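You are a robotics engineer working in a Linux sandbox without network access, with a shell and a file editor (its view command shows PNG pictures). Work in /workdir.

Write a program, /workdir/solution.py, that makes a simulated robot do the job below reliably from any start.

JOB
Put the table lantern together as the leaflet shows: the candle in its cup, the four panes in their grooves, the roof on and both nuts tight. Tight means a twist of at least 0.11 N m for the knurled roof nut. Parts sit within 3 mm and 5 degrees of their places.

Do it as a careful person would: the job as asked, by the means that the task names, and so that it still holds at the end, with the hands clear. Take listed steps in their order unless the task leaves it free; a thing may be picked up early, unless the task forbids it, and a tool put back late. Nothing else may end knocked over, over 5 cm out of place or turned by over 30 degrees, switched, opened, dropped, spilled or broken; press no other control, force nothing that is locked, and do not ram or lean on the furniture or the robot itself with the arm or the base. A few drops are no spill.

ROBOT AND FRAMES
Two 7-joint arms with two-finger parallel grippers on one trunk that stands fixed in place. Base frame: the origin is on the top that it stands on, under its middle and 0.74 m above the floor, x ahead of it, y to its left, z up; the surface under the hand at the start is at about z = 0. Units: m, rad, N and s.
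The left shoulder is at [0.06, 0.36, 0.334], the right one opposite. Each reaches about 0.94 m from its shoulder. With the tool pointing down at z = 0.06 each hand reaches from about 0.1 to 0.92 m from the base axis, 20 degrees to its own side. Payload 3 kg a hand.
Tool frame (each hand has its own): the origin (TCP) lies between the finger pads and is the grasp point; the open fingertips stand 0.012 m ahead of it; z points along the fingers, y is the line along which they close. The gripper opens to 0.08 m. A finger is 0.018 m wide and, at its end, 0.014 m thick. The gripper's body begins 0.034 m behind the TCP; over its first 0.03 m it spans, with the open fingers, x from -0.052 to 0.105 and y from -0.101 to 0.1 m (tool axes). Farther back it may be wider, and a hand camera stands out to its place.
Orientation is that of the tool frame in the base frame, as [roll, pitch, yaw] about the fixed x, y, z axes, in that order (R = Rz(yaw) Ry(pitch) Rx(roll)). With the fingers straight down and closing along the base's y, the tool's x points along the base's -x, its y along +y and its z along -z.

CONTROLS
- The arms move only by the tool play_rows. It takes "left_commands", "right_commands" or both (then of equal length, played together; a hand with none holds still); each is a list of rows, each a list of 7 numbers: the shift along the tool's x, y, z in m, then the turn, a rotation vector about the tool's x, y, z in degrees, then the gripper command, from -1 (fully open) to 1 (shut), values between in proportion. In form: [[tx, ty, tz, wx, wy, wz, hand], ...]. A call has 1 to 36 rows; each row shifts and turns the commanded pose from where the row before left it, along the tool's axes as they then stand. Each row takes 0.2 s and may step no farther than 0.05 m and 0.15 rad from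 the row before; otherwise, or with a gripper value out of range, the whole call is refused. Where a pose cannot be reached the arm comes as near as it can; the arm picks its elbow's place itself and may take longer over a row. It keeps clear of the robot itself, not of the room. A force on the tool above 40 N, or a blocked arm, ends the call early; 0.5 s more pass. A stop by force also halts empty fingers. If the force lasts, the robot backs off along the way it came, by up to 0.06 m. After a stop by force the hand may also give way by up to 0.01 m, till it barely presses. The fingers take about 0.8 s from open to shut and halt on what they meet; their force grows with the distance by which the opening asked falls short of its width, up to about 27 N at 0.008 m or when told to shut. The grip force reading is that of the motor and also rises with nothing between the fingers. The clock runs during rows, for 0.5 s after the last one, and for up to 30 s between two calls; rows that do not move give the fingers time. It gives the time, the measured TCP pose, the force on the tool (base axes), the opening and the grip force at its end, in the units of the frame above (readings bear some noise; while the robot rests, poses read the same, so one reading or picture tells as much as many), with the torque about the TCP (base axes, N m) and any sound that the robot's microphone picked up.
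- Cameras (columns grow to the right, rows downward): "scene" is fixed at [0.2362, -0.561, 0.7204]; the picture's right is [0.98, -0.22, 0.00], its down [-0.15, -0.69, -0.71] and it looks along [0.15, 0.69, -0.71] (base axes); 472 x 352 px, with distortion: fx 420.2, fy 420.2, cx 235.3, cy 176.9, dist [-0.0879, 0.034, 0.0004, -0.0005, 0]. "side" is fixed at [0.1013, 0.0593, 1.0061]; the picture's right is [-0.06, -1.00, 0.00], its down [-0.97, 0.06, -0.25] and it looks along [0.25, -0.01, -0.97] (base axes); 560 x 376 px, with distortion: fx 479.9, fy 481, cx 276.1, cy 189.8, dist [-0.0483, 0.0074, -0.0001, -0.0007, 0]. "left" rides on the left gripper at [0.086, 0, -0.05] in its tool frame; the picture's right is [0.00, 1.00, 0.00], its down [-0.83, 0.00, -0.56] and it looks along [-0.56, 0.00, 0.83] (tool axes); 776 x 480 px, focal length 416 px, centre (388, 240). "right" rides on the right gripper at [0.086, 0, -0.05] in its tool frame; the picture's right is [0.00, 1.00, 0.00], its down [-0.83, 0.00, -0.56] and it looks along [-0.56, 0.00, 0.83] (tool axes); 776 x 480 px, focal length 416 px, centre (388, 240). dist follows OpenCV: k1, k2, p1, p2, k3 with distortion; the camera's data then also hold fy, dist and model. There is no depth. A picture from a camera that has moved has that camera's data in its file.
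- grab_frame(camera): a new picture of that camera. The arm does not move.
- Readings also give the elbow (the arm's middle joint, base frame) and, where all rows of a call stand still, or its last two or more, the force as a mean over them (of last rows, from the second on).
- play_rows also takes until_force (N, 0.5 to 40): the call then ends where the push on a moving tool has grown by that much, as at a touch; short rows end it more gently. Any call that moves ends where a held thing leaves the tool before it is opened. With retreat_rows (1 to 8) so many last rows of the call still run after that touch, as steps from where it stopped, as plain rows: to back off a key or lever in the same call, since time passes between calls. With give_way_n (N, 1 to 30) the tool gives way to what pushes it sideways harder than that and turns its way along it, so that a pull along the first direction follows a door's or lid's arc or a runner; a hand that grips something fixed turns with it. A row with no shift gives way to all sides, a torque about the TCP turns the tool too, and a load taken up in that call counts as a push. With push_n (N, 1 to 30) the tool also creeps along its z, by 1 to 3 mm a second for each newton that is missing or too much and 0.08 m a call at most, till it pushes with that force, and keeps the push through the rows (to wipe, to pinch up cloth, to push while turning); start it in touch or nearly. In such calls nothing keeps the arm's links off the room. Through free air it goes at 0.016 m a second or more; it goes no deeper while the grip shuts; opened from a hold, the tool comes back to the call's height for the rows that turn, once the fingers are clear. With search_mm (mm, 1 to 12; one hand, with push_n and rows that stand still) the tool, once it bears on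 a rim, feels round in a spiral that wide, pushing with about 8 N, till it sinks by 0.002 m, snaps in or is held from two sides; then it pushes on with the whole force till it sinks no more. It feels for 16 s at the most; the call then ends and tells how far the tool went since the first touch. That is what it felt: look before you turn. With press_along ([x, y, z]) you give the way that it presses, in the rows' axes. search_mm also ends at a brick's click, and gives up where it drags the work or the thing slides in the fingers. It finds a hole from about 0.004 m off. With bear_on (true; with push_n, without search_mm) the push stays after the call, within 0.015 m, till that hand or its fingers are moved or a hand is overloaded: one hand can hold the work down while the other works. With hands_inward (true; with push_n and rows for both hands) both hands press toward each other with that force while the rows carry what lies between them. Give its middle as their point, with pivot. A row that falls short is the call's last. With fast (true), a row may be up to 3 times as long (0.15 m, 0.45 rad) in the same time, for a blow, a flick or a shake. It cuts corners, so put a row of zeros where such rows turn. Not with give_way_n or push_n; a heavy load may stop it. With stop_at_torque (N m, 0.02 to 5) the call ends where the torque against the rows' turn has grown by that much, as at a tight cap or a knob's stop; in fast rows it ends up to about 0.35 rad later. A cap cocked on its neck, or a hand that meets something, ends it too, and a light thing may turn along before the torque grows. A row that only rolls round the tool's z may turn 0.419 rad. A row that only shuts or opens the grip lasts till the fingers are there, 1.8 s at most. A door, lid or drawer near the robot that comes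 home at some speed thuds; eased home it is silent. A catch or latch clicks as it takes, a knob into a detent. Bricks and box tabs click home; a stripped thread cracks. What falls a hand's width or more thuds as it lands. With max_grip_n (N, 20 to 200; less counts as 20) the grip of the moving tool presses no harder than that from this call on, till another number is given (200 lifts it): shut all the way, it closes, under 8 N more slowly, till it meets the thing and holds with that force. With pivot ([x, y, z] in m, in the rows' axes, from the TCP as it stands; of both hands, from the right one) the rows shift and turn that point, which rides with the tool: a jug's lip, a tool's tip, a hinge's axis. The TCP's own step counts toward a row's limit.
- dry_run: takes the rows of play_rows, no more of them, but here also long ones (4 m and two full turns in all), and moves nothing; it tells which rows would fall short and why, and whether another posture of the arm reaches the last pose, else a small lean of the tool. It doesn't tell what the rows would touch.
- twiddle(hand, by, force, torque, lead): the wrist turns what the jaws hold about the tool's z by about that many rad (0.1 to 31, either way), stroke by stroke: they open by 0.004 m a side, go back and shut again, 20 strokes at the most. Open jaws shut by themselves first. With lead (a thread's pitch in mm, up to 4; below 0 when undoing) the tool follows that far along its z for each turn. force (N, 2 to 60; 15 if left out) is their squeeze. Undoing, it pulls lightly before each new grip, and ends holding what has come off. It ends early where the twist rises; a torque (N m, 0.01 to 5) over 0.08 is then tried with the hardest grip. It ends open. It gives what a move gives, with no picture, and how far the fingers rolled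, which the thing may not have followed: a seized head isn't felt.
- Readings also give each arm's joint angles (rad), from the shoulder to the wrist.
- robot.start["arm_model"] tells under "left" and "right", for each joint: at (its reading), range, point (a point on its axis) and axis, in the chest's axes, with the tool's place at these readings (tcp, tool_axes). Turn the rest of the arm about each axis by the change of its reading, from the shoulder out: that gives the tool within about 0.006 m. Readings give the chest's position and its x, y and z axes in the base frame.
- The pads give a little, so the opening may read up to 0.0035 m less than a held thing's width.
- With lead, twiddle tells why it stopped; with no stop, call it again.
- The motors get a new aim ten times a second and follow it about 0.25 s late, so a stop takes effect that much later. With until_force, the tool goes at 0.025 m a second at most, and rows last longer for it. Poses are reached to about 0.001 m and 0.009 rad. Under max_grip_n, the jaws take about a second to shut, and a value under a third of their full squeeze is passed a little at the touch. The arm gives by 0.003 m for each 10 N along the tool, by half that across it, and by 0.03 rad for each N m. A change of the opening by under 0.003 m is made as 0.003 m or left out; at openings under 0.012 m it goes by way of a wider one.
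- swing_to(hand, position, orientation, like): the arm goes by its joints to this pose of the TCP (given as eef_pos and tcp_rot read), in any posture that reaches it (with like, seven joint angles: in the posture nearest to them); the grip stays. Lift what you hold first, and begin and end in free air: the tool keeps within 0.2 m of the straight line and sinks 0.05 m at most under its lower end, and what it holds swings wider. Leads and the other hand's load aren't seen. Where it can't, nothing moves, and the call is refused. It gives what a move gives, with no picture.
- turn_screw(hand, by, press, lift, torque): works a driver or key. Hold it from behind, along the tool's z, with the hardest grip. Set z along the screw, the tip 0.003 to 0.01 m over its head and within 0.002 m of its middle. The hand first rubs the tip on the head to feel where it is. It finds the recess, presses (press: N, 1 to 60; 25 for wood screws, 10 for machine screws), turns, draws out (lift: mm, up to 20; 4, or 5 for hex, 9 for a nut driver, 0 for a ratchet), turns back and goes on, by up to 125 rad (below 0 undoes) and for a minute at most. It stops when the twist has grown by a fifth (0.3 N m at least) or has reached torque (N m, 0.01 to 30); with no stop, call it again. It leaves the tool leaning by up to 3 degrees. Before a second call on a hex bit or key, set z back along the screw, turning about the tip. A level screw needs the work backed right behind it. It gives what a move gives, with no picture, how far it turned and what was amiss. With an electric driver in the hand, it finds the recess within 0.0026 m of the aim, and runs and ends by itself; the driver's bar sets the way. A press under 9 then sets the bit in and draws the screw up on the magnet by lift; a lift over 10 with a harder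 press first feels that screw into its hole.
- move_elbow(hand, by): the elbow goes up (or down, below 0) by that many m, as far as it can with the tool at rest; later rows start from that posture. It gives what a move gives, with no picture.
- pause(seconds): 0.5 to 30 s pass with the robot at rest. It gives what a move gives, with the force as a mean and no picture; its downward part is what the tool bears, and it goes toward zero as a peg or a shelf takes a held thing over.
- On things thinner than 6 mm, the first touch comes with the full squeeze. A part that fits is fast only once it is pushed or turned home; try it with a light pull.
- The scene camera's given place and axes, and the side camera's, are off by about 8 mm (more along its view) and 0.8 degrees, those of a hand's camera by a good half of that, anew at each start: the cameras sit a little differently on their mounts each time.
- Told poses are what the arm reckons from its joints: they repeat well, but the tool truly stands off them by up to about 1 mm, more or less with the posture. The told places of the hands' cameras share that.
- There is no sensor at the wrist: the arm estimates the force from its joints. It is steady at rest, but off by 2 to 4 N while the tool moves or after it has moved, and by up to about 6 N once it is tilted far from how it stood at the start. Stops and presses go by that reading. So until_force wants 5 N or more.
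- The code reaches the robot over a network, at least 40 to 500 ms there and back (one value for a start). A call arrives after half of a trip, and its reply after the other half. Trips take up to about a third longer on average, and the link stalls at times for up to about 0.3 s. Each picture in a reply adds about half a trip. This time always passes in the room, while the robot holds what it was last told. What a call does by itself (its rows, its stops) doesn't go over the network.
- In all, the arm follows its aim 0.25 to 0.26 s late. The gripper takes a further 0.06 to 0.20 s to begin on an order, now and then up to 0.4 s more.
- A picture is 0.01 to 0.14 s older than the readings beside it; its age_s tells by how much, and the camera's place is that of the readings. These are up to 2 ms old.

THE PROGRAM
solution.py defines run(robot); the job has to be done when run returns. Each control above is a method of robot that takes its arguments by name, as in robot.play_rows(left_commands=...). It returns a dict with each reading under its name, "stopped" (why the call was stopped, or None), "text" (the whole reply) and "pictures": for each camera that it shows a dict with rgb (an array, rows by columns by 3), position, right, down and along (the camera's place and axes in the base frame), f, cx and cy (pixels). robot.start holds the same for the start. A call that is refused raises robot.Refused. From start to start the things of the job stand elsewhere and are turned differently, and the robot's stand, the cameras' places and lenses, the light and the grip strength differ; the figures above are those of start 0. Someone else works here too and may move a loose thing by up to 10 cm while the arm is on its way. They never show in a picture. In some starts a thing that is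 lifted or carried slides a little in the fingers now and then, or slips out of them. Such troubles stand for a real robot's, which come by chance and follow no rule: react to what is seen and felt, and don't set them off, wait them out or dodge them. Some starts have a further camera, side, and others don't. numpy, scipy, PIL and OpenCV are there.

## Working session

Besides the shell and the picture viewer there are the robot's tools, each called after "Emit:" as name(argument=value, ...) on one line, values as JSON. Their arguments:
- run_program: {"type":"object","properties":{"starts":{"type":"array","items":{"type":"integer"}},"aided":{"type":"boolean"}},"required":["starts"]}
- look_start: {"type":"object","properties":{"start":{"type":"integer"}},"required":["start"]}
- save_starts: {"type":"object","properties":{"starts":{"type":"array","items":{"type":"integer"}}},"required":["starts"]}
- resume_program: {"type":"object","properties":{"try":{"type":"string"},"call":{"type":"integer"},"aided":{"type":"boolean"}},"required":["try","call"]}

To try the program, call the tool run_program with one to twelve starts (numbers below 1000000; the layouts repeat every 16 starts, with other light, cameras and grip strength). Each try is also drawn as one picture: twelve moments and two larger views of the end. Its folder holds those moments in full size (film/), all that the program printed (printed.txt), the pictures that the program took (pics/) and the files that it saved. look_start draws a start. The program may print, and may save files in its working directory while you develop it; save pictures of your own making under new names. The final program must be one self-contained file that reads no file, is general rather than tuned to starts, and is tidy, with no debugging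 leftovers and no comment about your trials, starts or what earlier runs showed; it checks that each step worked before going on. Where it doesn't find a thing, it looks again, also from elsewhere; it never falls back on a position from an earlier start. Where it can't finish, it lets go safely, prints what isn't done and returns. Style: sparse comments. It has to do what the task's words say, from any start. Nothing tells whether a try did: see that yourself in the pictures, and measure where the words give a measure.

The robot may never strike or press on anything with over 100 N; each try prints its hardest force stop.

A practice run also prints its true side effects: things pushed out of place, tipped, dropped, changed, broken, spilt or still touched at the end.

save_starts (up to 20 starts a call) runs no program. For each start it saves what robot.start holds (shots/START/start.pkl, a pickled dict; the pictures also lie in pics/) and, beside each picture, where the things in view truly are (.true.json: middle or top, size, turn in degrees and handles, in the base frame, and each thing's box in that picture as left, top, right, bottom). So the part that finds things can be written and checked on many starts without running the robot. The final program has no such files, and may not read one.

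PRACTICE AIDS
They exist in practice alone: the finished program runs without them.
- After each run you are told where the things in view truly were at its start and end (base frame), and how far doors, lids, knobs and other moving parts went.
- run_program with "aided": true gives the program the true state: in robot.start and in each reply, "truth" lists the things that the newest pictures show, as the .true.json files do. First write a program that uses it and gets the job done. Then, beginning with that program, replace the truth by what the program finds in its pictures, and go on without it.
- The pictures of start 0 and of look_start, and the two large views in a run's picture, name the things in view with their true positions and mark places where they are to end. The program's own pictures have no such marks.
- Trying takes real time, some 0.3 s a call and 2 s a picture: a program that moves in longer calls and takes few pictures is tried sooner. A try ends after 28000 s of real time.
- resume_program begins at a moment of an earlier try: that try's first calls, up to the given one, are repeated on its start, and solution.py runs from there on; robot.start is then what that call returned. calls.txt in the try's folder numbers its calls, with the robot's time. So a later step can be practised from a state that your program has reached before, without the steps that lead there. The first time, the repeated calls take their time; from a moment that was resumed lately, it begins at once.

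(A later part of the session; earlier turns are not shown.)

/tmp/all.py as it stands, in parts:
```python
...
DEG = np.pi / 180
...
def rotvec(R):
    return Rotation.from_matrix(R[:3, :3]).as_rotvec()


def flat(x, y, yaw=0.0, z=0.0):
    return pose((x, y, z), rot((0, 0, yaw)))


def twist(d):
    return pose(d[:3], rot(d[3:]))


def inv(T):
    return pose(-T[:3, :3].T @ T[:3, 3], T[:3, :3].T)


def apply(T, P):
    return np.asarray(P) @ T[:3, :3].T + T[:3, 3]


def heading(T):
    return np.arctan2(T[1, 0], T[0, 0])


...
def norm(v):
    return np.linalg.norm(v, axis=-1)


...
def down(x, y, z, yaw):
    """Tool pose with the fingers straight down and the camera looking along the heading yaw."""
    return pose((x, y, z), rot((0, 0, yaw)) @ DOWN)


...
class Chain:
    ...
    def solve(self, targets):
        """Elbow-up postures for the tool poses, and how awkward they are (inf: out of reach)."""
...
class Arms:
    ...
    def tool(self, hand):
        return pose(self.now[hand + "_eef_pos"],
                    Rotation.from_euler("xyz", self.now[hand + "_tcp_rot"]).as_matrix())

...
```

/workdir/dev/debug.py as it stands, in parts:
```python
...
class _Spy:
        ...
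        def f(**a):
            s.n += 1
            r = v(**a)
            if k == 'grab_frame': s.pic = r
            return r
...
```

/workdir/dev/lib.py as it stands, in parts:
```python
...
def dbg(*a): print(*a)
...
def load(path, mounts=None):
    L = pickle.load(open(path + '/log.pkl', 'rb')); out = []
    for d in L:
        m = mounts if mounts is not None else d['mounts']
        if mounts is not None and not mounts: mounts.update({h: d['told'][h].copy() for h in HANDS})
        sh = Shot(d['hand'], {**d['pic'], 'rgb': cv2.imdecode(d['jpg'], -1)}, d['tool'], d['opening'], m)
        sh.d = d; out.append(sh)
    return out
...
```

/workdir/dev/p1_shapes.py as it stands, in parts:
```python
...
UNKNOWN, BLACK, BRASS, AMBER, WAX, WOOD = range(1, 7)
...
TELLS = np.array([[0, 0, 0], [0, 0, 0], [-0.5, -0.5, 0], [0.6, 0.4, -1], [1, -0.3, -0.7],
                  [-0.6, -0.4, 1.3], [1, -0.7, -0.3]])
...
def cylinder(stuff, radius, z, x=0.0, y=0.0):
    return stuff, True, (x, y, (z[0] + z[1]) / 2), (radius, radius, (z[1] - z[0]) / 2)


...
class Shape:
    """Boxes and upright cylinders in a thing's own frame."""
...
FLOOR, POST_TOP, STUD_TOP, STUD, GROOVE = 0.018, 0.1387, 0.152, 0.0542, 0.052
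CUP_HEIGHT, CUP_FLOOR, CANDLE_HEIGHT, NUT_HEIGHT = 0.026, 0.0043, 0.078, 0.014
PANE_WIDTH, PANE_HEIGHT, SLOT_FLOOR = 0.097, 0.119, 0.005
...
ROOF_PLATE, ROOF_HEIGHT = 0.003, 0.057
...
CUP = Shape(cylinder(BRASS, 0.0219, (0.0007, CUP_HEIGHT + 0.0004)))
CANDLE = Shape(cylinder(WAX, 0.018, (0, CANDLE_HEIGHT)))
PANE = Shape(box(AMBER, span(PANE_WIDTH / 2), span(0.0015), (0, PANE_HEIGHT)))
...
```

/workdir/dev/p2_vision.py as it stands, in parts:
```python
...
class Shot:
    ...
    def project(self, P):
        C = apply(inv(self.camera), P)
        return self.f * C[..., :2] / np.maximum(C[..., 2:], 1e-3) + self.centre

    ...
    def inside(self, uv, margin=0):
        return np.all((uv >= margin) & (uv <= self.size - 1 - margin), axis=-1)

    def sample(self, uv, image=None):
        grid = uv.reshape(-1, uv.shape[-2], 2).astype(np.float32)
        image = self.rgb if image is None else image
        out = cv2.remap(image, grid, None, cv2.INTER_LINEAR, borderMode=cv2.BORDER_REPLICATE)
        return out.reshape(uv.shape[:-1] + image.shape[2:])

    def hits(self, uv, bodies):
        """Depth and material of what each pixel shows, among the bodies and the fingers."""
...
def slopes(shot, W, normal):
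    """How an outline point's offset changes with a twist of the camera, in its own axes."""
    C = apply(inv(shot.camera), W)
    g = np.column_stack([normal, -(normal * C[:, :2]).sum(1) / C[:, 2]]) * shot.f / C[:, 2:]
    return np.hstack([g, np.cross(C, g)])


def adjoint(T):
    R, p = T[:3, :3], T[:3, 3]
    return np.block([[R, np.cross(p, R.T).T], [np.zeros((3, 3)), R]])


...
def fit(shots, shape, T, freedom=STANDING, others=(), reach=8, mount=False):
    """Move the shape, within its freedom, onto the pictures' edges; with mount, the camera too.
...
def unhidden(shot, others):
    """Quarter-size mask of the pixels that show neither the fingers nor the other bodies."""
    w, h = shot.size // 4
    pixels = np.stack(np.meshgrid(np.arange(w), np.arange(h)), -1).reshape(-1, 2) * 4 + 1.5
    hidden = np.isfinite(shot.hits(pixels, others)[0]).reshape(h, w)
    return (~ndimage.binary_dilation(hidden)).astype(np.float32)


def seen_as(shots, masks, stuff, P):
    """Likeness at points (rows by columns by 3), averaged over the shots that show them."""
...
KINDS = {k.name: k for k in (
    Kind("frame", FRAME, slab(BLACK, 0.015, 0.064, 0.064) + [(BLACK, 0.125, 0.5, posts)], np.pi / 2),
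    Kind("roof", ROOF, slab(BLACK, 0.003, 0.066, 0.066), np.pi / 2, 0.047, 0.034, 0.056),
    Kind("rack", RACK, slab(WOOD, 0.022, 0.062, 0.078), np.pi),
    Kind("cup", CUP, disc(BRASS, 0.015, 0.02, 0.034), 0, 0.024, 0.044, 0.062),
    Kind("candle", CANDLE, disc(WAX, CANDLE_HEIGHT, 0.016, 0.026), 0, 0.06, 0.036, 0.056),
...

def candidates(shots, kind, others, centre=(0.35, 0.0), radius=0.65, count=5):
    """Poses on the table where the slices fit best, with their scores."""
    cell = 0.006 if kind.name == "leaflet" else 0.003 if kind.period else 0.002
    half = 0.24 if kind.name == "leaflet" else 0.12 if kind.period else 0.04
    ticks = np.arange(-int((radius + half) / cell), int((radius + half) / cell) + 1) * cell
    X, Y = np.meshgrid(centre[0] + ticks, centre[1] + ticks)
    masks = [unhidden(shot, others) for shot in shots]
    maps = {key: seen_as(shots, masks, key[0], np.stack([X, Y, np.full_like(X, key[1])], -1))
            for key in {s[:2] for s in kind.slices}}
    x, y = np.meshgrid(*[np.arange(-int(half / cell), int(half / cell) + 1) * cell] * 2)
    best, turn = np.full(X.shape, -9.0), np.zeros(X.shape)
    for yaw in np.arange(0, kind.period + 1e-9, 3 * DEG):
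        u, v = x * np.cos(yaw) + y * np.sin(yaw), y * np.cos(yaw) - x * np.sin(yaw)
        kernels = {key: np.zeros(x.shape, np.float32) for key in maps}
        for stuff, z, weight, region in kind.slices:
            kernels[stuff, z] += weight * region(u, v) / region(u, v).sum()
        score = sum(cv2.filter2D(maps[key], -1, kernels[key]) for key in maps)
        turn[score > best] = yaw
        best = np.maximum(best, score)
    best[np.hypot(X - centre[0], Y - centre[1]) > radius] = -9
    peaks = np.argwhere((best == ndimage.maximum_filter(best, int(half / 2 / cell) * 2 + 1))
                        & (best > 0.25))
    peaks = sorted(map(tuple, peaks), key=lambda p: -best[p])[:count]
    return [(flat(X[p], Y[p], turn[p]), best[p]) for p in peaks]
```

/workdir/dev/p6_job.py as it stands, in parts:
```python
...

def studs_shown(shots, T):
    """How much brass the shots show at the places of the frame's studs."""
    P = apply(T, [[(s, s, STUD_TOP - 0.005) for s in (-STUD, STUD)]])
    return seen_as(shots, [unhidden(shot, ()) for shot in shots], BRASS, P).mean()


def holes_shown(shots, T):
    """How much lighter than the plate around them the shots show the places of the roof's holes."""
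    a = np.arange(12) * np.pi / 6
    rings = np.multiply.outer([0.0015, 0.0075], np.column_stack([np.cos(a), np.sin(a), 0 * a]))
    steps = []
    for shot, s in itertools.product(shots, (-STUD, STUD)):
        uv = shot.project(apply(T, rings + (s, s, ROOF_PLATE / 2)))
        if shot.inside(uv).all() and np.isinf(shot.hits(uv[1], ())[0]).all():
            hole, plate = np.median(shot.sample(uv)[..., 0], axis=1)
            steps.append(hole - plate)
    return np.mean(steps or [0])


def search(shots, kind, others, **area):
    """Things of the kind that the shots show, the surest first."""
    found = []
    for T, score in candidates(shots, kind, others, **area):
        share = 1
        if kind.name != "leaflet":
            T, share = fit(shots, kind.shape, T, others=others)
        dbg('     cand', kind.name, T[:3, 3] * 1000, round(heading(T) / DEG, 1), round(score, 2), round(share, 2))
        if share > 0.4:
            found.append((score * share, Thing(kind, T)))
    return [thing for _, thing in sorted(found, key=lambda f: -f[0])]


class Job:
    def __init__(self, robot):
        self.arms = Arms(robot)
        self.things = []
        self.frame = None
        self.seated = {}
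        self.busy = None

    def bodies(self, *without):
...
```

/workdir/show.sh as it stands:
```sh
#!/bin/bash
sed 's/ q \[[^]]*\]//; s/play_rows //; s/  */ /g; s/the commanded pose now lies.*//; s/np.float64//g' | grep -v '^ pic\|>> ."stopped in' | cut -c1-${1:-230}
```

View /workdir/my/a.png

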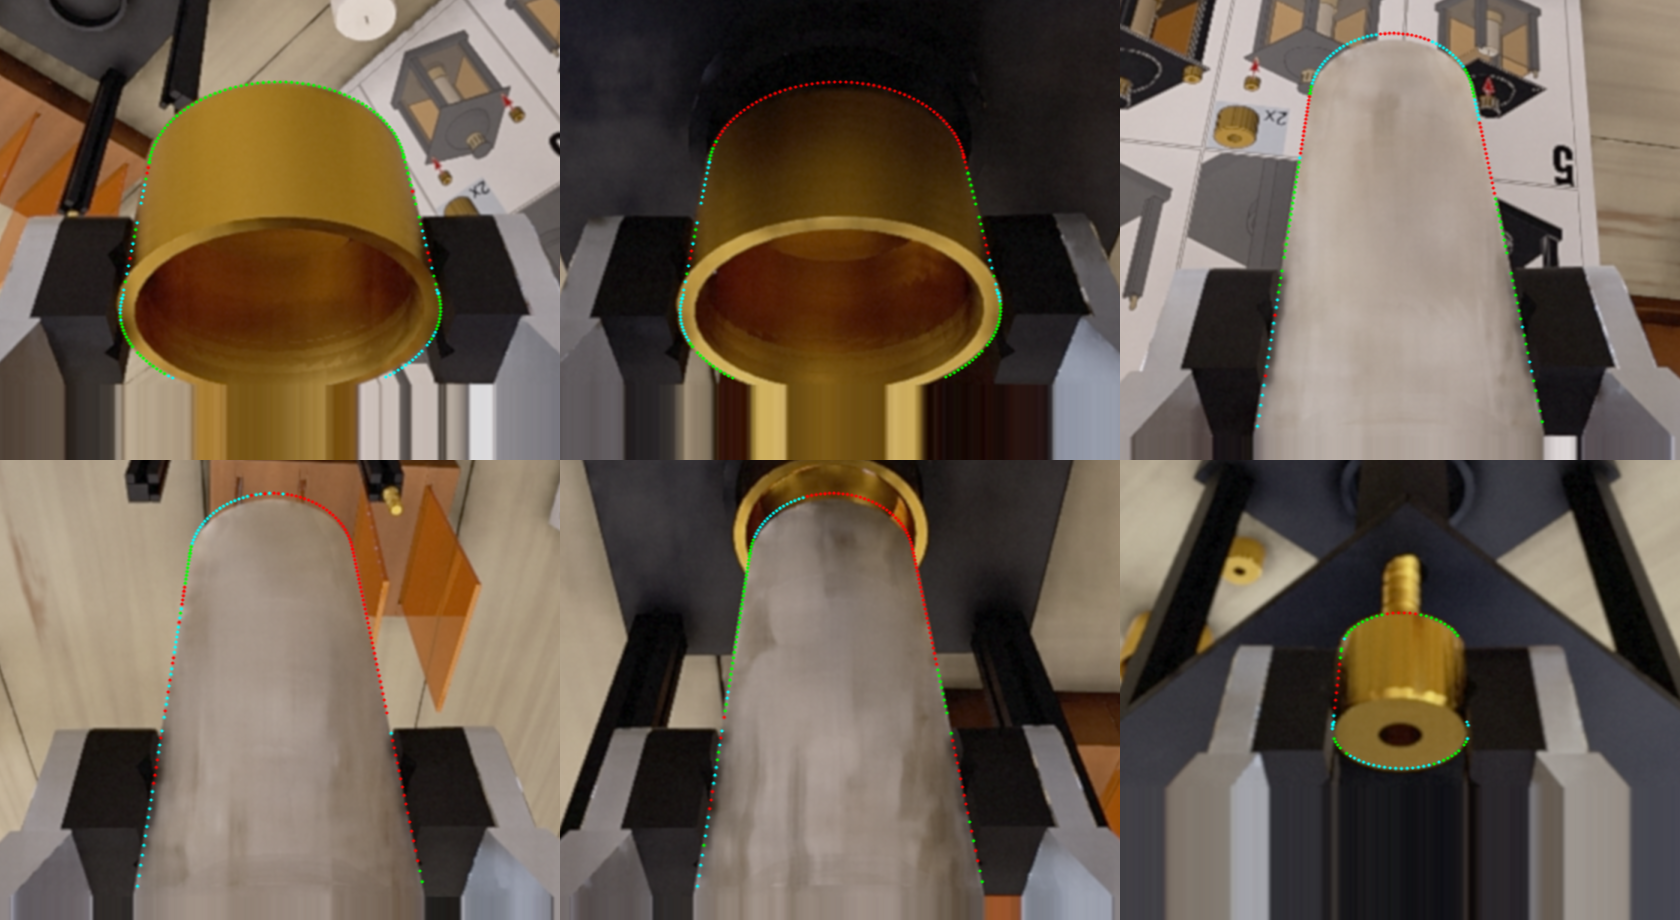

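```bash
cd /workdir/dev && mkdir -p old && cp p*.py old/ && python3 - <<'EOF'
import re
s=open('p1_shapes.py').read()
s=s.replace("CANDLE = Shape(cylinder(WAX, 0.018, (0, CANDLE_HEIGHT)))","CANDLE = Shape(cylinder(WAX, 0.018, (0.002, CANDLE_HEIGHT)))")
open('p1_shapes.py','w').write(s)
s=open('p2_vision.py').read()
s=s.replace('''def candidates(shots, kind, others, centre=(0.35, 0.0), radius=0.65, count=5):
    """Poses on the table where the slices fit best, with their scores."""''','''def candidates(shots, kind, others, centre=(0.35, 0.0), radius=0.65, level=0.0):
    """Standing poses where the slices fit best, with their scores."""''')
s=s.replace("np.full_like(X, key[1])], -1))","0 * X + key[1] + level], -1))")
s=s.replace("key=lambda p: -best[p])[:count]","key=lambda p: -best[p])[:5]")
s=s.rstrip('\n')+'''


def studs_shown(shots, T):
    """How much brass the shots show at the places of the frame's studs."""
    P = apply(T, [[(s, s, STUD_TOP - 0.005) for s in (-STUD, STUD)]])
    return seen_as(shots, [unhidden(shot, ()) for shot in shots], BRASS, P).mean()


def holes_shown(shots, T):
    """How much lighter than the plate around them the shots show the places of the roof's holes."""
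    a = np.arange(12) * np.pi / 6
    rings = np.multiply.outer([0.0015, 0.0075], np.column_stack([np.cos(a), np.sin(a), 0 * a]))
    steps = []
    for shot, s in itertools.product(shots, (-STUD, STUD)):
        uv = shot.project(apply(T, rings + (s, s, ROOF_PLATE / 2)))
        if shot.inside(uv).all() and np.isinf(shot.hits(uv[1], ())[0]).all():
            hole, plate = np.median(shot.sample(uv)[..., 0], axis=1)
            steps.append(hole - plate)
    return np.mean(steps or [0])


def search(shots, kind, others, **area):
    """Poses of the things of this kind that the shots show, the surest first."""
    found = []
    for T, score in candidates(shots, kind, others, **area):
        share = 1
        if kind.name != "leaflet":
            T, share = fit(shots, kind.shape, T, others=others)
        dbg('     cand', kind.name, T[:3, 3] * 1000, round(heading(T) / DEG, 1), round(score, 2), round(share, 2))
        if share > 0.4 and score * share > 0.3:
            found.append((score * share, T))
    return [T for _, T in sorted(found, key=lambda f: -f[0])]


def pane_corner(shot, T, top):
    """Pixel at which the near edge of a pane that is seen edge-on ends, or None."""
    corner = np.array([-PANE_WIDTH / 2, 0, PANE_HEIGHT * top])
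    at, inner = shot.project(apply(T, [corner, corner + (0, 0, 0.01 - 0.02 * top)]))
    out = (at - inner) / norm(at - inner)
    s = np.arange(-60, 45, 0.5)
    line = at + s[:, None] * out
    rgb = shot.sample(np.stack([line + k * out[::-1] * (1, -1) for k in (-1.5, 0, 1.5)])).mean(0)
    value = rgb[:, 1] if top else rgb @ TELLS[AMBER]
    step = np.abs(value[6:] - value[:-6]) if top else value[:-6] - value[6:]
    k = (step * np.exp(-0.5 * (s[3:-3] / 40) ** 2)).argmax()
    return line[k + 3] if step[k] > 0.1 else None


def pane_in_hand(shot, T, freedom, corners):
    """Pose of a gripped pane, from its near edge and the ends of that edge."""
    T = fit([shot], PANE, T, (1e-6, 0.002, 1e-6, 0.02, 1e-6, 0.02), reach=6)[0]
    grip = T @ flat(0, 0, 0, KINDS["pane"].height)
    H, g = np.diag(np.array(freedom) ** -2), np.zeros(6)
    for top in corners:
        uv = pane_corner(shot, T, top)
        if uv is not None:
            P = apply(T, [[-PANE_WIDTH / 2, 0, PANE_HEIGHT * top]])
            J = (slopes(shot, P, np.array([[0.0, 1.0]])) @ adjoint(inv(shot.camera) @ grip))[0]
            dbg('     corner', top, uv, (uv - shot.project(P)[0])[1])
            H, g = H + np.outer(J, J), g + J * (uv - shot.project(P)[0])[1]
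    return grip @ twist(np.linalg.solve(H, g)) @ inv(grip) @ T


'''
open('p2_vision.py','w').write(s)
EOF
cat > l5.py <<'EOF'
from lib import *
S=load('../runs/008_start0')
K=KINDS['pane']
H0=inv(down(0,0,K.height,0))
def show(tag,s,T):
    D=inv(s.tool@H0)@T; print(tag,'bottom',D[:3,3]*1000,'rot',rotvec(D)/DEG, 'grip',(apply(D,(0,0,K.height))-(0,0,K.height))*1000)
for a in (33,42,51,60):
    s=S[a]; T=pane_in_hand(s,s.tool@H0,(0.003,1e-6,1e-6,1e-6,1e-6,1e-6),(1,)); show(a,s,T); H=inv(s.tool)@T
    for i in (a+1,a+2,a+3):
        s=S[i]; T=pane_in_hand(s,s.tool@H,(0.0007,1e-6,0.004,1e-6,0.06,1e-6),(0,1)); show(i,s,T)
EOF
mv p6_job.py p7_work.py /tmp/; python3 l5.py
```

```text
     corner 1 [402.35 283.31] -10.485429287060356
33 bottom [-1.71 -0.88 -0.  ] rot [-0.21  0.   -0.37] grip [-1.7  -0.49 -0.  ]
     corner 0 [390.1   62.18] -1.4973606489031042
     corner 1 [403.26 283.64] 0.4991202163010371
34 bottom [-2.21 -1.19 -0.18] rot [-0.36  0.27 -0.37] grip [-1.72 -0.52 -0.18]
     corner 0 [390.35  61.68] -1.9966683790464117
     corner 1 [403.12 282.64] -0.499167094761674
35 bottom [-2.34 -1.02 -0.41] rot [-0.3   0.33 -0.29] grip [-1.73 -0.45 -0.42]
     corner 0 [390.19  61.68] -1.996603876577474
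     corner 1 [403.08 282.64] -0.49915096914435253
36 bottom [-2.34 -1.06 -0.41] rot [-0.33  0.33 -0.27] grip [-1.73 -0.45 -0.42]
     corner 1 [370.91 327.46] -1.4979426203520347
42 bottom [-0.26  0.95  0.  ] rot [0.35 0.   0.48] grip [-0.26  0.29 -0.  ]
     corner 0 [383.81  82.22] -1.9972759805690714
     corner 1 [370.99 327.46] 0.0
43 bottom [-0.94  0.94 -0.34] rot [0.35 0.35 0.44] grip [-0.28  0.29 -0.35]
     corner 0 [383.28  82.72] -1.4979972221327529
     corner 1 [370.57 328.46] 0.9986648147556707
44 bottom [-0.81  0.78 -0.12] rot [0.29 0.29 0.46] grip [-0.27  0.25 -0.13]
     corner 0 [383.52  83.22] -0.9986140349470389
     corner 1 [370.59 328.46] 0.9986140349470247
45 bottom [-0.64  0.86 -0.04] rot [0.33 0.2  0.45] grip [-0.26  0.25 -0.04]
     corner 1 [371.35 330.45] 1.4982908906638386
51 bottom [0.26 0.7  0.  ] rot [0.22 0.   0.42] grip [ 0.26  0.29 -0.  ]
     corner 0 [383.91  84.21] -1.4980065778887308
     corner 1 [371.2  330.45] 0.0
52 bottom [-0.25  1.03 -0.26] rot [0.37 0.27 0.49] grip [ 0.24  0.35 -0.26]
     corner 0 [386.13  45.26] -40.44361885131307
     corner 1 [371.06 330.45] 0.0
53 bottom [-13.48   1.08  -6.24] rot [0.37 7.15 0.61] grip [-0.16  0.47 -7.07]
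     corner 0 [384.76  76.72] -8.986992237091556
     corner 1 [371.1  330.44] 0.0
54 bottom [-2.81  1.25 -1.53] rot [0.44 1.59 0.59] grip [ 0.17  0.44 -1.57]
     corner 1 [370.85 327.46] -1.4979831063219535
60 bottom [-0.26  0.96  0.  ] rot [0.32 0.   0.57] grip [-0.26  0.36 -0.  ]
     corner 0 [383.68  81.22] -2.9969270284214673
     corner 1 [372.53 327.47] -2.2737367544323206e-13
61 bottom [-1.28  0.63 -0.52] rot [0.23 0.53 0.14] grip [-0.29  0.2  -0.52]
     corner 0 [383.28  81.72] -2.4970093965124818
     corner 1 [371.25 327.46] 0.0
62 bottom [-1.11  0.72 -0.43] rot [0.24 0.44 0.41] grip [-0.28  0.27 -0.44]
     corner 0 [383.46  81.72] -2.496965903025938
     corner 1 [371.34 327.46] -1.1368683772161603e-13
63 bottom [-1.11  0.77 -0.43] rot [0.27 0.44 0.4 ] grip [-0.28  0.28 -0.44]
```

```bash
cd /workdir/dev && cat t5.py t6.py; cat ../runs/018_start0/debug.txt | ../show.sh 190 | head -24; cat ../runs/015_start0/debug.txt | ../show.sh 190 | grep -n "refit\|^ \[7[5-9]\|^ \[8[0-6]" | head -30
```

```text
def run(robot):
    J, X = restore(robot, STATE); A = J.arms
    try:
        get = lambda n: [t for t in J.things if t.kind.name == n]
        th = get('roof')[0]
        J.use('left'); A.swing('left', tipped(down(*th.T[:2, 3], TRAVEL, 0), 12 * DEG)); sh = [A.look('left')]
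        J.refit(th, sh)
        hs = [holes_shown(sh, th.T @ flat(0, 0, a)) for a in (0, np.pi / 2)]; dbg('holes', hs)
        th.T = th.T @ flat(0, 0, np.argmax(hs) * np.pi / 2)
        hand, held, seat = J.pick(th); J.place(th, hand, held, seat, STUD_TOP - POST_TOP)
        if A.tool(hand)[2, 3] > POST_TOP + th.kind.height + 0.003: return
        J.release(th, hand, seat)
        snap(J, 'roof')
        th = get('nut')[0]
        hand, held, seat = J.pick(th)
        J.arms.swing(hand, overhead(J.frame.T @ seat @ inv(held))); A.look(hand)
        A.go(hand, back(J.frame.T @ seat @ inv(held), 0.018)); A.look(hand)
        A.call('pause', seconds=0.5)
        snap(J, 'nut', hand=hand, held=held, seat=seat)
    except Setback as e:
        dbg(e); print(e)
    finally:
        save_log()
def run(robot):
    J, X = restore(robot, STATE); A = J.arms
    try:
        get = lambda n: [t for t in J.things if t.kind.name == n]
        th = get('nut')[0]
        hand, held, seat = J.pick(th)
        J.arms.swing(hand, overhead(J.frame.T @ seat @ inv(held))); A.look(hand)
        A.go(hand, back(J.frame.T @ seat @ inv(held), 0.018)); A.look(hand)
        A.call('pause', seconds=0.5)
        snap(J, 'nut', hand=hand, held=held, seat=seat)
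    except Setback as e:
        dbg(e); print(e)
    finally:
        save_log()
 [83 134.3] right {'push_n': 4} p [403.3 -81. 162.7] r [ 0.03 0.03 94.97] F [-1.2 -1. 2.9] M [-0.07, -0.16, 0.39] open 0.0184 26.8 
 [84 135.6] right p [403.2 -80.9 161.6] r [-0.03 -0.03 95.49] F [0.1 0.1 0.2] M [-0.09, -0.09, 0.37] open 0.0285 0.1 
0 [([0.403, -0.081, 0.154], -119.0, 0), ([0.345, -0.033, 0.076], -85.0, 0)]
 [86 137.6] right p [403.5 -81.3 157.4] r [ 0.17 0.06 -174.1 ] F [-1.5 -3.4 0.9] M [0.22, -0.23, 0.28] open 0.0285 0.0 
 [87 139.1] right p [403.5 -81.1 157.4] r [ 0.08 0.06 -174.33] F [-1.3 -1.8 1. ] M [0.24, -0.23, 0.3] open 0.0194 27.0 
 [88 141.7] right p [403.3 -81.3 157.2] r [ 0.02 -0.07 95.6 ] F [-0.8 -0.8 0.2] M [0.07, -0.21, 0.22] open 0.0194 26.6 
 [89 143.7] right p [403.5 -81.1 157.3] r [ 0.02 -0.07 95.6 ] F [-1.2 -0.9 -0.3] M [0.02, -0.26, 0.24] open 0.0283 0.1 
 [90 145.4] right p [403.5 -81.1 157.2] r [ 0.18 -0.04 -174.16] F [-0.3 -2.9 1. ] M [0.14, -0.24, 0.21] open 0.0283 0.1 
 [91 146.7] right p [403.5 -81.1 157.1] r [ -0. 0.05 -174.39] F [-0.3 -2.9 1.1] M [0.14, -0.23, 0.22] open 0.0186 26.3 
 [92 149.3] right p [403.3 -81.2 156.9] r [ 0.03 0.03 95.49] F [ 1.3 -0.9 -2.8] M [0.17, -0.1, 0.38] open 0.0186 27.3 
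 [93 151.3] right p [403.3 -81.3 157.7] r [ 0.03 0.03 95.49] F [-0.4 -1.1 -0.4] M [0.11, -0.17, 0.34] open 0.0287 0.0 
 [94 153.0] right p [403.2 -81.1 157.6] r [ -0. 0.05 -173.93] F [ 0.5 -1.8 -0.7] M [0.16, 0.0, 0.24] open 0.0287 0.1 
 [95 154.2] right p [403.2 -81.1 157.6] r [ -0. 0.04 -174.73] F [ 0.7 -1.3 -0.5] M [0.15, 0.03, 0.26] open 0.0194 27.4 
 [96 156.1] right p [403.3 -81. 157.4] r [-0.03 -0.03 95.43] F [ 2.5 -1.3 0.4] M [0.03, 0.13, 0.22] open 0.0194 27.1 
 [97 157.4] right p [403.3 -81. 157.3] r [-0.03 -0.03 95.49] F [ 2.6 -1.7 0.3] M [0.03, 0.12, 0.23] open 0.0283 0.1 
 [98 159.2] right p [403.6 -81.6 157.1] r [ -0. 0.04 -174.21] F [-0.7 -0.5 0.2] M [-0.01, -0.16, 0.29] open 0.0283 0.0 
 [99 160.5] right p [403.4 -81.2 157.1] r [ 0. -0.04 -174.27] F [-0.3 0.1 0.4] M [0.0, -0.13, 0.29] open 0.0186 27.0 
 [100 163.1] right p [403.3 -81.3 156.9] r [-0.03 -0.03 95.6 ] F [ 1.3 -1.6 -0.6] M [0.09, -0.12, 0.26] open 0.0186 27.1 
 [101 165.1] right p [403.3 -81.4 157.7] r [-0.03 -0.03 95.6 ] F [ 1.1 -1.8 -1.6] M [0.07, -0.14, 0.26] open 0.0287 0.1 
 [102 166.8] right p [403.1 -80.9 157.6] r [ 0. -0.05 -173.93] F [ 0. -1.9 -0.2] M [0.14, -0.19, 0.24] open 0.0287 0.0 
 [103 168.1] right p [404.3 -81. 157.9] r [ -0. 0.04 -174.73] F [-0.4 -0.8 -0.2] M [0.02, -0.23, 0.23] open 0.0194 27.1 
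 [104 169.9] right p [403.2 -81.9 157.4] r [ 0.07 0.08 95.37] F [ 0.1 -3.2 0.9] M [0.03, 0.05, 0.27] open 0.0194 26.9 
 [105 171.4] right p [403.5 -80.7 157.5] r [ 0.07 0.08 95.32] F [ 1.1 -0.5 -1. ] M [0.03, 0.04, 0.29] open 0.0283 0.1 
5 [([0.403, -0.082, 0.153], 150.0, 0), ([0.345, -0.033, 0.076], -85.0, 0)]
4:refit nut [211.09 108.55 0. ] 0.0 moved [-0.79 0.56 -0. ] 1.0
6:refit nut [211.69 108.25 -0. ] 0.0 moved [ 0.6 -0.3 -0. ] 0.93
10: [75 120.2] right p [211.9 107.9 45.7] r [ 0.03 0.12 89.87] F [-0.9 -1.6 -2. ] M [0.24, -0.24, 0.13] open 0.0186 27.2 
11: [76 122.9] right p [211.5 107.5 321.5] r [ 0.03 0.12 89.87] F [ 1.2 -0.5 -2.8] M [-0.02, 0.02, 0.22] open 0.0186 27.3 
12: [78 126.0] swing_to right p [403.9 -81.1 320.3] r [ -0.3 -0.18 140.12] F [-0.8 -1.3 -0.6] M [0.06, -0.09, 0.17] open 0.0186 27.8 
14: [79 128.2] right p [403.4 -81.3 171.1] r [ 0.26 0.15 -174.73] F [ 0. -2.4 -0.6] M [0.17, -0.1, 0.4] open 0.0186 26.9 
15: [80 130.9] right {'until_force': 6} p [403.2 -80.7 163.2] r [ 0.18 -0.03 -174.73] F [-0.8 -1.6 -1.3] M [0.07, -0.21, 0.34] open 0.0184 26.9 stopped in row 10 (right hand): the force on the 
16: [82 132.5] pause right {'seconds': 0.5} p [403.2 -80.7 163.2] r [ 0.18 -0.03 -174.73] F [-0.7 -1.5 -1.3] M [0.07, -0.21, 0.33] open 0.0184 26.8 
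17: [83 133.5] right {'push_n': 4, 'stop_at_torque': 0.1} p [403.2 -80.7 163.2] r [ 0.18 0.14 -178.51] F [-1.3 -1.9 0.4] M [0.11, -0.24, 0.43] open 0.0184 26.8 stopped in row 2 (right hand): th
```

```bash
cd /workdir/dev && cat ../runs/018_start0/debug.txt | ../show.sh 170 | grep -v "^ \[" | head -20;  cat ../runs/018_start0/debug.txt | ../show.sh 170 | sed -n '95,125p'; cat ../runs/019_start0/printed.txt | head -c 1800; ls ../runs/018_start0; head -c 1500 ../runs/018_start0/calls.txt
```

```text
0 [([0.403, -0.081, 0.154], -119.0, 0), ([0.345, -0.033, 0.076], -85.0, 0)]
5 [([0.403, -0.082, 0.153], 150.0, 0), ([0.345, -0.033, 0.076], -85.0, 0)]
10 [([0.403, -0.082, 0.151], 59.0, 0), ([0.345, -0.033, 0.076], -85.0, 0)]
15 [([0.403, -0.082, 0.15], -32.0, 0), ([0.345, -0.033, 0.076], -85.0, 0)]
16 [([0.403, -0.082, 0.15], -122.0, 0), ([0.345, -0.033, 0.076], -85.0, 0)]
17 [([0.403, -0.082, 0.15], 148.0, 0), ([0.345, -0.033, 0.076], -85.0, 0)]
18 [([0.403, -0.082, 0.149], 58.0, 0), ([0.345, -0.033, 0.076], -85.0, 0)]
19 [([0.403, -0.082, 0.149], -32.0, 0), ([0.345, -0.033, 0.076], -85.0, 0)]
20 [([0.403, -0.082, 0.149], -122.0, 0), ([0.345, -0.033, 0.076], -85.0, 0)]
21 [([0.404, -0.082, 0.149], 148.0, 0), ([0.345, -0.033, 0.076], -85.0, 0)]
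22 [([0.404, -0.082, 0.148], 58.0, 0), ([0.345, -0.033, 0.076], -85.0, 0)]
23 [([0.404, -0.082, 0.148], -32.0, 0), ([0.345, -0.033, 0.076], -85.0, 0)]
24 [([0.404, -0.082, 0.148], -45.0, 0), ([0.345, -0.033, 0.076], -85.0, 0)]
 [177 283.7] right p [403.5 -81.4 157.5] r [ 0.21 -0.05 95.55] F [-0.4 -2.7 -1.9] M [0.26, -0.12, 0.16] open 0.0281 0.1 
21 [([0.404, -0.082, 0.149], 148.0, 0), ([0.345, -0.033, 0.076], -85.0, 0)]
 [179 285.7] right p [403.6 -80.6 157.7] r [ -0.35 0.02 -173.93] F [ 2. -1.6 -1.5] M [0.03, 0.04, 0.33] open 0.0281 0.0 
 [180 287.0] right p [403.7 -81.1 157.7] r [ -0.35 -0.07 -174.5 ] F [ 2.2 -1.1 -1.8] M [-0.08, 0.07, 0.33] open 0.0184 27.1 
 [181 288.9] right p [403.4 -81.4 157.2] r [ 0.22 -0.15 95.43] F [ 0.8 -2.1 0.9] M [0.17, -0.1, 0.11] open 0.0184 27.1 
 [182 290.1] right p [403.4 -81.4 157.1] r [ 0.22 -0.15 95.49] F [ 0.9 -2.2 0.9] M [0.17, -0.1, 0.13] open 0.0285 0.1 
22 [([0.404, -0.082, 0.148], 58.0, 0), ([0.345, -0.033, 0.076], -85.0, 0)]
 [184 292.1] right p [403.5 -81. 157. ] r [ -0.36 0.21 -173.98] F [ 0.6 -2.9 -1.5] M [0.24, -0.06, 0.16] open 0.0285 0.1 
 [185 293.4] right p [403.5 -80.9 158. ] r [ -0.27 0.13 -174.33] F [ 0. -2.8 -0.5] M [0.24, -0.12, 0.11] open 0.0192 26.5 
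 [186 295.2] right p [403.4 -81.1 157.8] r [ 0.07 -0.21 95.6 ] F [-1.1 -1.2 0.3] M [0.06, -0.34, 0.34] open 0.0192 27.0 
 [187 296.5] right p [403.4 -81.1 157.7] r [ 0.07 -0.21 95.6 ] F [-1. -0.9 0.1] M [0.05, -0.28, 0.24] open 0.0281 0.1 
23 [([0.404, -0.082, 0.148], -32.0, 0), ([0.345, -0.033, 0.076], -85.0, 0)]
 [189 298.5] right p [403.5 -80.9 157.6] r [ -0.18 0.13 -173.98] F [ 0.6 0.4 -0.2] M [-0.12, -0.08, 0.1] open 0.0281 0.0 
 [190 299.8] right p [403.6 -80.9 157.5] r [ -0.18 0.13 -174.27] F [ 0.5 0.2 -0.2] M [-0.03, -0.03, 0.16] open 0.0184 27.3 
 [191 301.6] right p [403.3 -80.9 157.4] r [ 0.07 -0.11 96. ] F [ 0.3 0. -0.3] M [-0.08, -0.05, 0.38] open 0.0186 27.1 
 [192 302.9] right p [403.3 -80.9 157.4] r [ 0.07 -0.12 95.49] F [ 0.1 -0.2 -0.4] M [-0.13, -0.07, 0.2] open 0.0287 0.1 
24 [([0.404, -0.082, 0.148], -45.0, 0), ([0.345, -0.033, 0.076], -85.0, 0)]
 [194 304.8] right p [403.4 -80.7 157.2] r [ -0.18 0.13 -173.93] F [ 0.4 -2.6 -1. ] M [0.21, -0.12, 0.31] open 0.0287 0.1 
 [195 306.3] right p [403.4 -81. 157.2] r [ -0.18 0.04 -174.61] F [ 1.3 -3.1 -0.9] M [0.07, -0.14, 0.17] open 0.0192 26.7 
[([0.404, -0.082, 0.148], -32.0), ([0.345, -0.033, 0.076], -85.0)]
 | start -174.3 M0.09 o18.4 | + -177.3 M0.15 o18.4 | + 179.5 M0.23 o18.4 | + 176.6 M0.21 o18.4 | + 173.9 M0.21 o18.4 | [([0.404, -0.082, 0.148], -40.0), ([0.345, -0.033, 0.076], -85.0)]
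 | + 170.7 M0.27 o18.6 | + 167.7 M0.45 o18.6 | + 164.9 M0.28 o18.8 | + 161.8 M0.27 o19.0 | [([0.404, -0.082, 0.148], -44.0), ([0.345, -0.033, 0.076], -85.0)]
 | + 158.6 M0.26 o19.2 | + 155.6 M0.24 o19.2 | + 152.7 M0.15 o19.2 | + 149.6 M0.16 o19.2 | [([0.404, -0.082, 0.148], -44.0), ([0.345, -0.033, 0.076], -85.0)]
 | + 146.4 M0.22 o19.0 | + 143.3 M0.08 o18.8 | + 140.7 M0.06 o18.6 | + 137.5 M0.16 o18.4 | [([0.404, -0.082, 0.148], -44.0), ([0.345, -0.033, 0.076], -85.0)]
 | open 137.5 M0.16 o28.5 | [([0.404, -0.082, 0.148], -44.0), ([0.345, -0.033, 0.076], -85.0)]
 | shut 137.4 M0.10 o18.4 | +10 127.9 M0.28 o18.8 | open 127.4 M0.20 o27.9 | [([0.404, -0.082, 0.148], -44.0), ([0.345, -0.033, 0.076], -85.0)]
 | shut 127.5 M0.28 o18.8 | +10 117.7 M0.20 o19.2 | open 117.7 M0.18 o28.1 | [([0.404, -0.082, 0.148], -44.0), ([0.345, -0.033, 0.076], -85.0)]
 | shut 117.7 M0.18 o19.2 | +10 107.4 M0.19 o18.8 | open 107.4 M0.26 o27.7 | [([0.404, -0.082, 0.148], -44.0), ([0.345, -0.033, 0.076], -85.0)]
 | shut 107.3 M0.18 o18.8 | - 110.4 M0.15 o19.0 | - 113.4 M0.12 o19.2 | - 116.3 M0.21 o19.2 | - 119.5 M0.09 o19.2 | [([0.404, -0.082, 0.148], -44.0), ([0.345, -0.033, 0.076], -85.0)]
 | - 122.3 M0.16 o19.2 | - 125.4 M0.08 o19.0 | - 128.6 M0.14 o18.8 | - 131.6 M0.30 o18.6 | [([0.404, -0.082, 0.148], -44.0), ([0.345, -0.033, 0.076], -85.0)]
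 | - 134.3 M0.22 o18.4 | - 137.4 M0.07 o18.4 | - 140.2 M0.12 o18.4 | - 143.3 M0.05 o18.4 | [([0.404, -0.082, 0.148], -39.0), ([0.345, -0.033, 0.076], -85.0)]

calls.txt
debug.txt
film
film.png
log.pkl
pics
printed.txt
solution.py
1 1.6 s play_rows
2 4.4 s swing_to
3 5.9 s play_rows
4 9.1 s swing_to
5 12.0 s swing_to
6 12.2 s grab_frame
7 13.7 s swing_to
8 13.9 s grab_frame
9 18.2 s swing_to
10 19.6 s play_rows
11 19.8 s grab_frame
12 22.6 s play_rows
13 22.8 s grab_frame
14 25.6 s play_rows
15 25.7 s grab_frame
16 28.1 s play_rows
17 28.3 s grab_frame
18 29.9 s play_rows
19 36.9 s swing_to
20 40.5 s swing_to
21 40.6 s grab_frame
22 42.2 s swing_to
23 42.3 s grab_frame
24 46.3 s swing_to
25 47.7 s play_rows
26 47.9 s grab_frame
27 50.7 s play_rows
28 50.9 s grab_frame
29 53.7 s play_rows
30 53.9 s grab_frame
31 56.2 s play_rows
32 56.4 s grab_frame
33 58.0 s play_rows
34 60.9 s swing_to
35 63.7 s swing_to
36 67.4 s swing_to
37 67.6 s grab_frame
38 71.8 s swing_to
39 73.8 s swing_to
40 75.9 s swing_to
41 77.3 s play_rows
42 77.5 s grab_frame
43 80.1 s play_rows
44 80.3 s grab_frame
45 81.4 s play_rows
46 83.7 s play_rows
47 83.8 s grab_frame
48 85.4 s play_rows
49 85.6 s grab_frame
50 87.0 s play_rows
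51 89.5 s play_rows
52 89.6 s grab_frame
53 93.0 s swing_to
54 93.1 s grab_frame
55 95.1 s play_rows
56 95.2 s grab_frame
57 96.9 s play_rows
58 98.7 s play_rows
59 100.0 s play_rows
60 100.2 s grab_frame
61 102.1 s play_rows
62 103.3 s play_rows
63 104.9 s play_rows
64 105.0 s grab_frame
65 108.7 s swing_to
66 109.9 s play_rows
67 110.1 s grab_frame
68 113.2 s play_rows
69 113.3 s grab_frame
70 114.4 s play_rows
71 116.9 s play_rows
72 117.1 s grab_frame
73 118.5 s play_rows
74 118.7 s grab_frame
75 120.2
```

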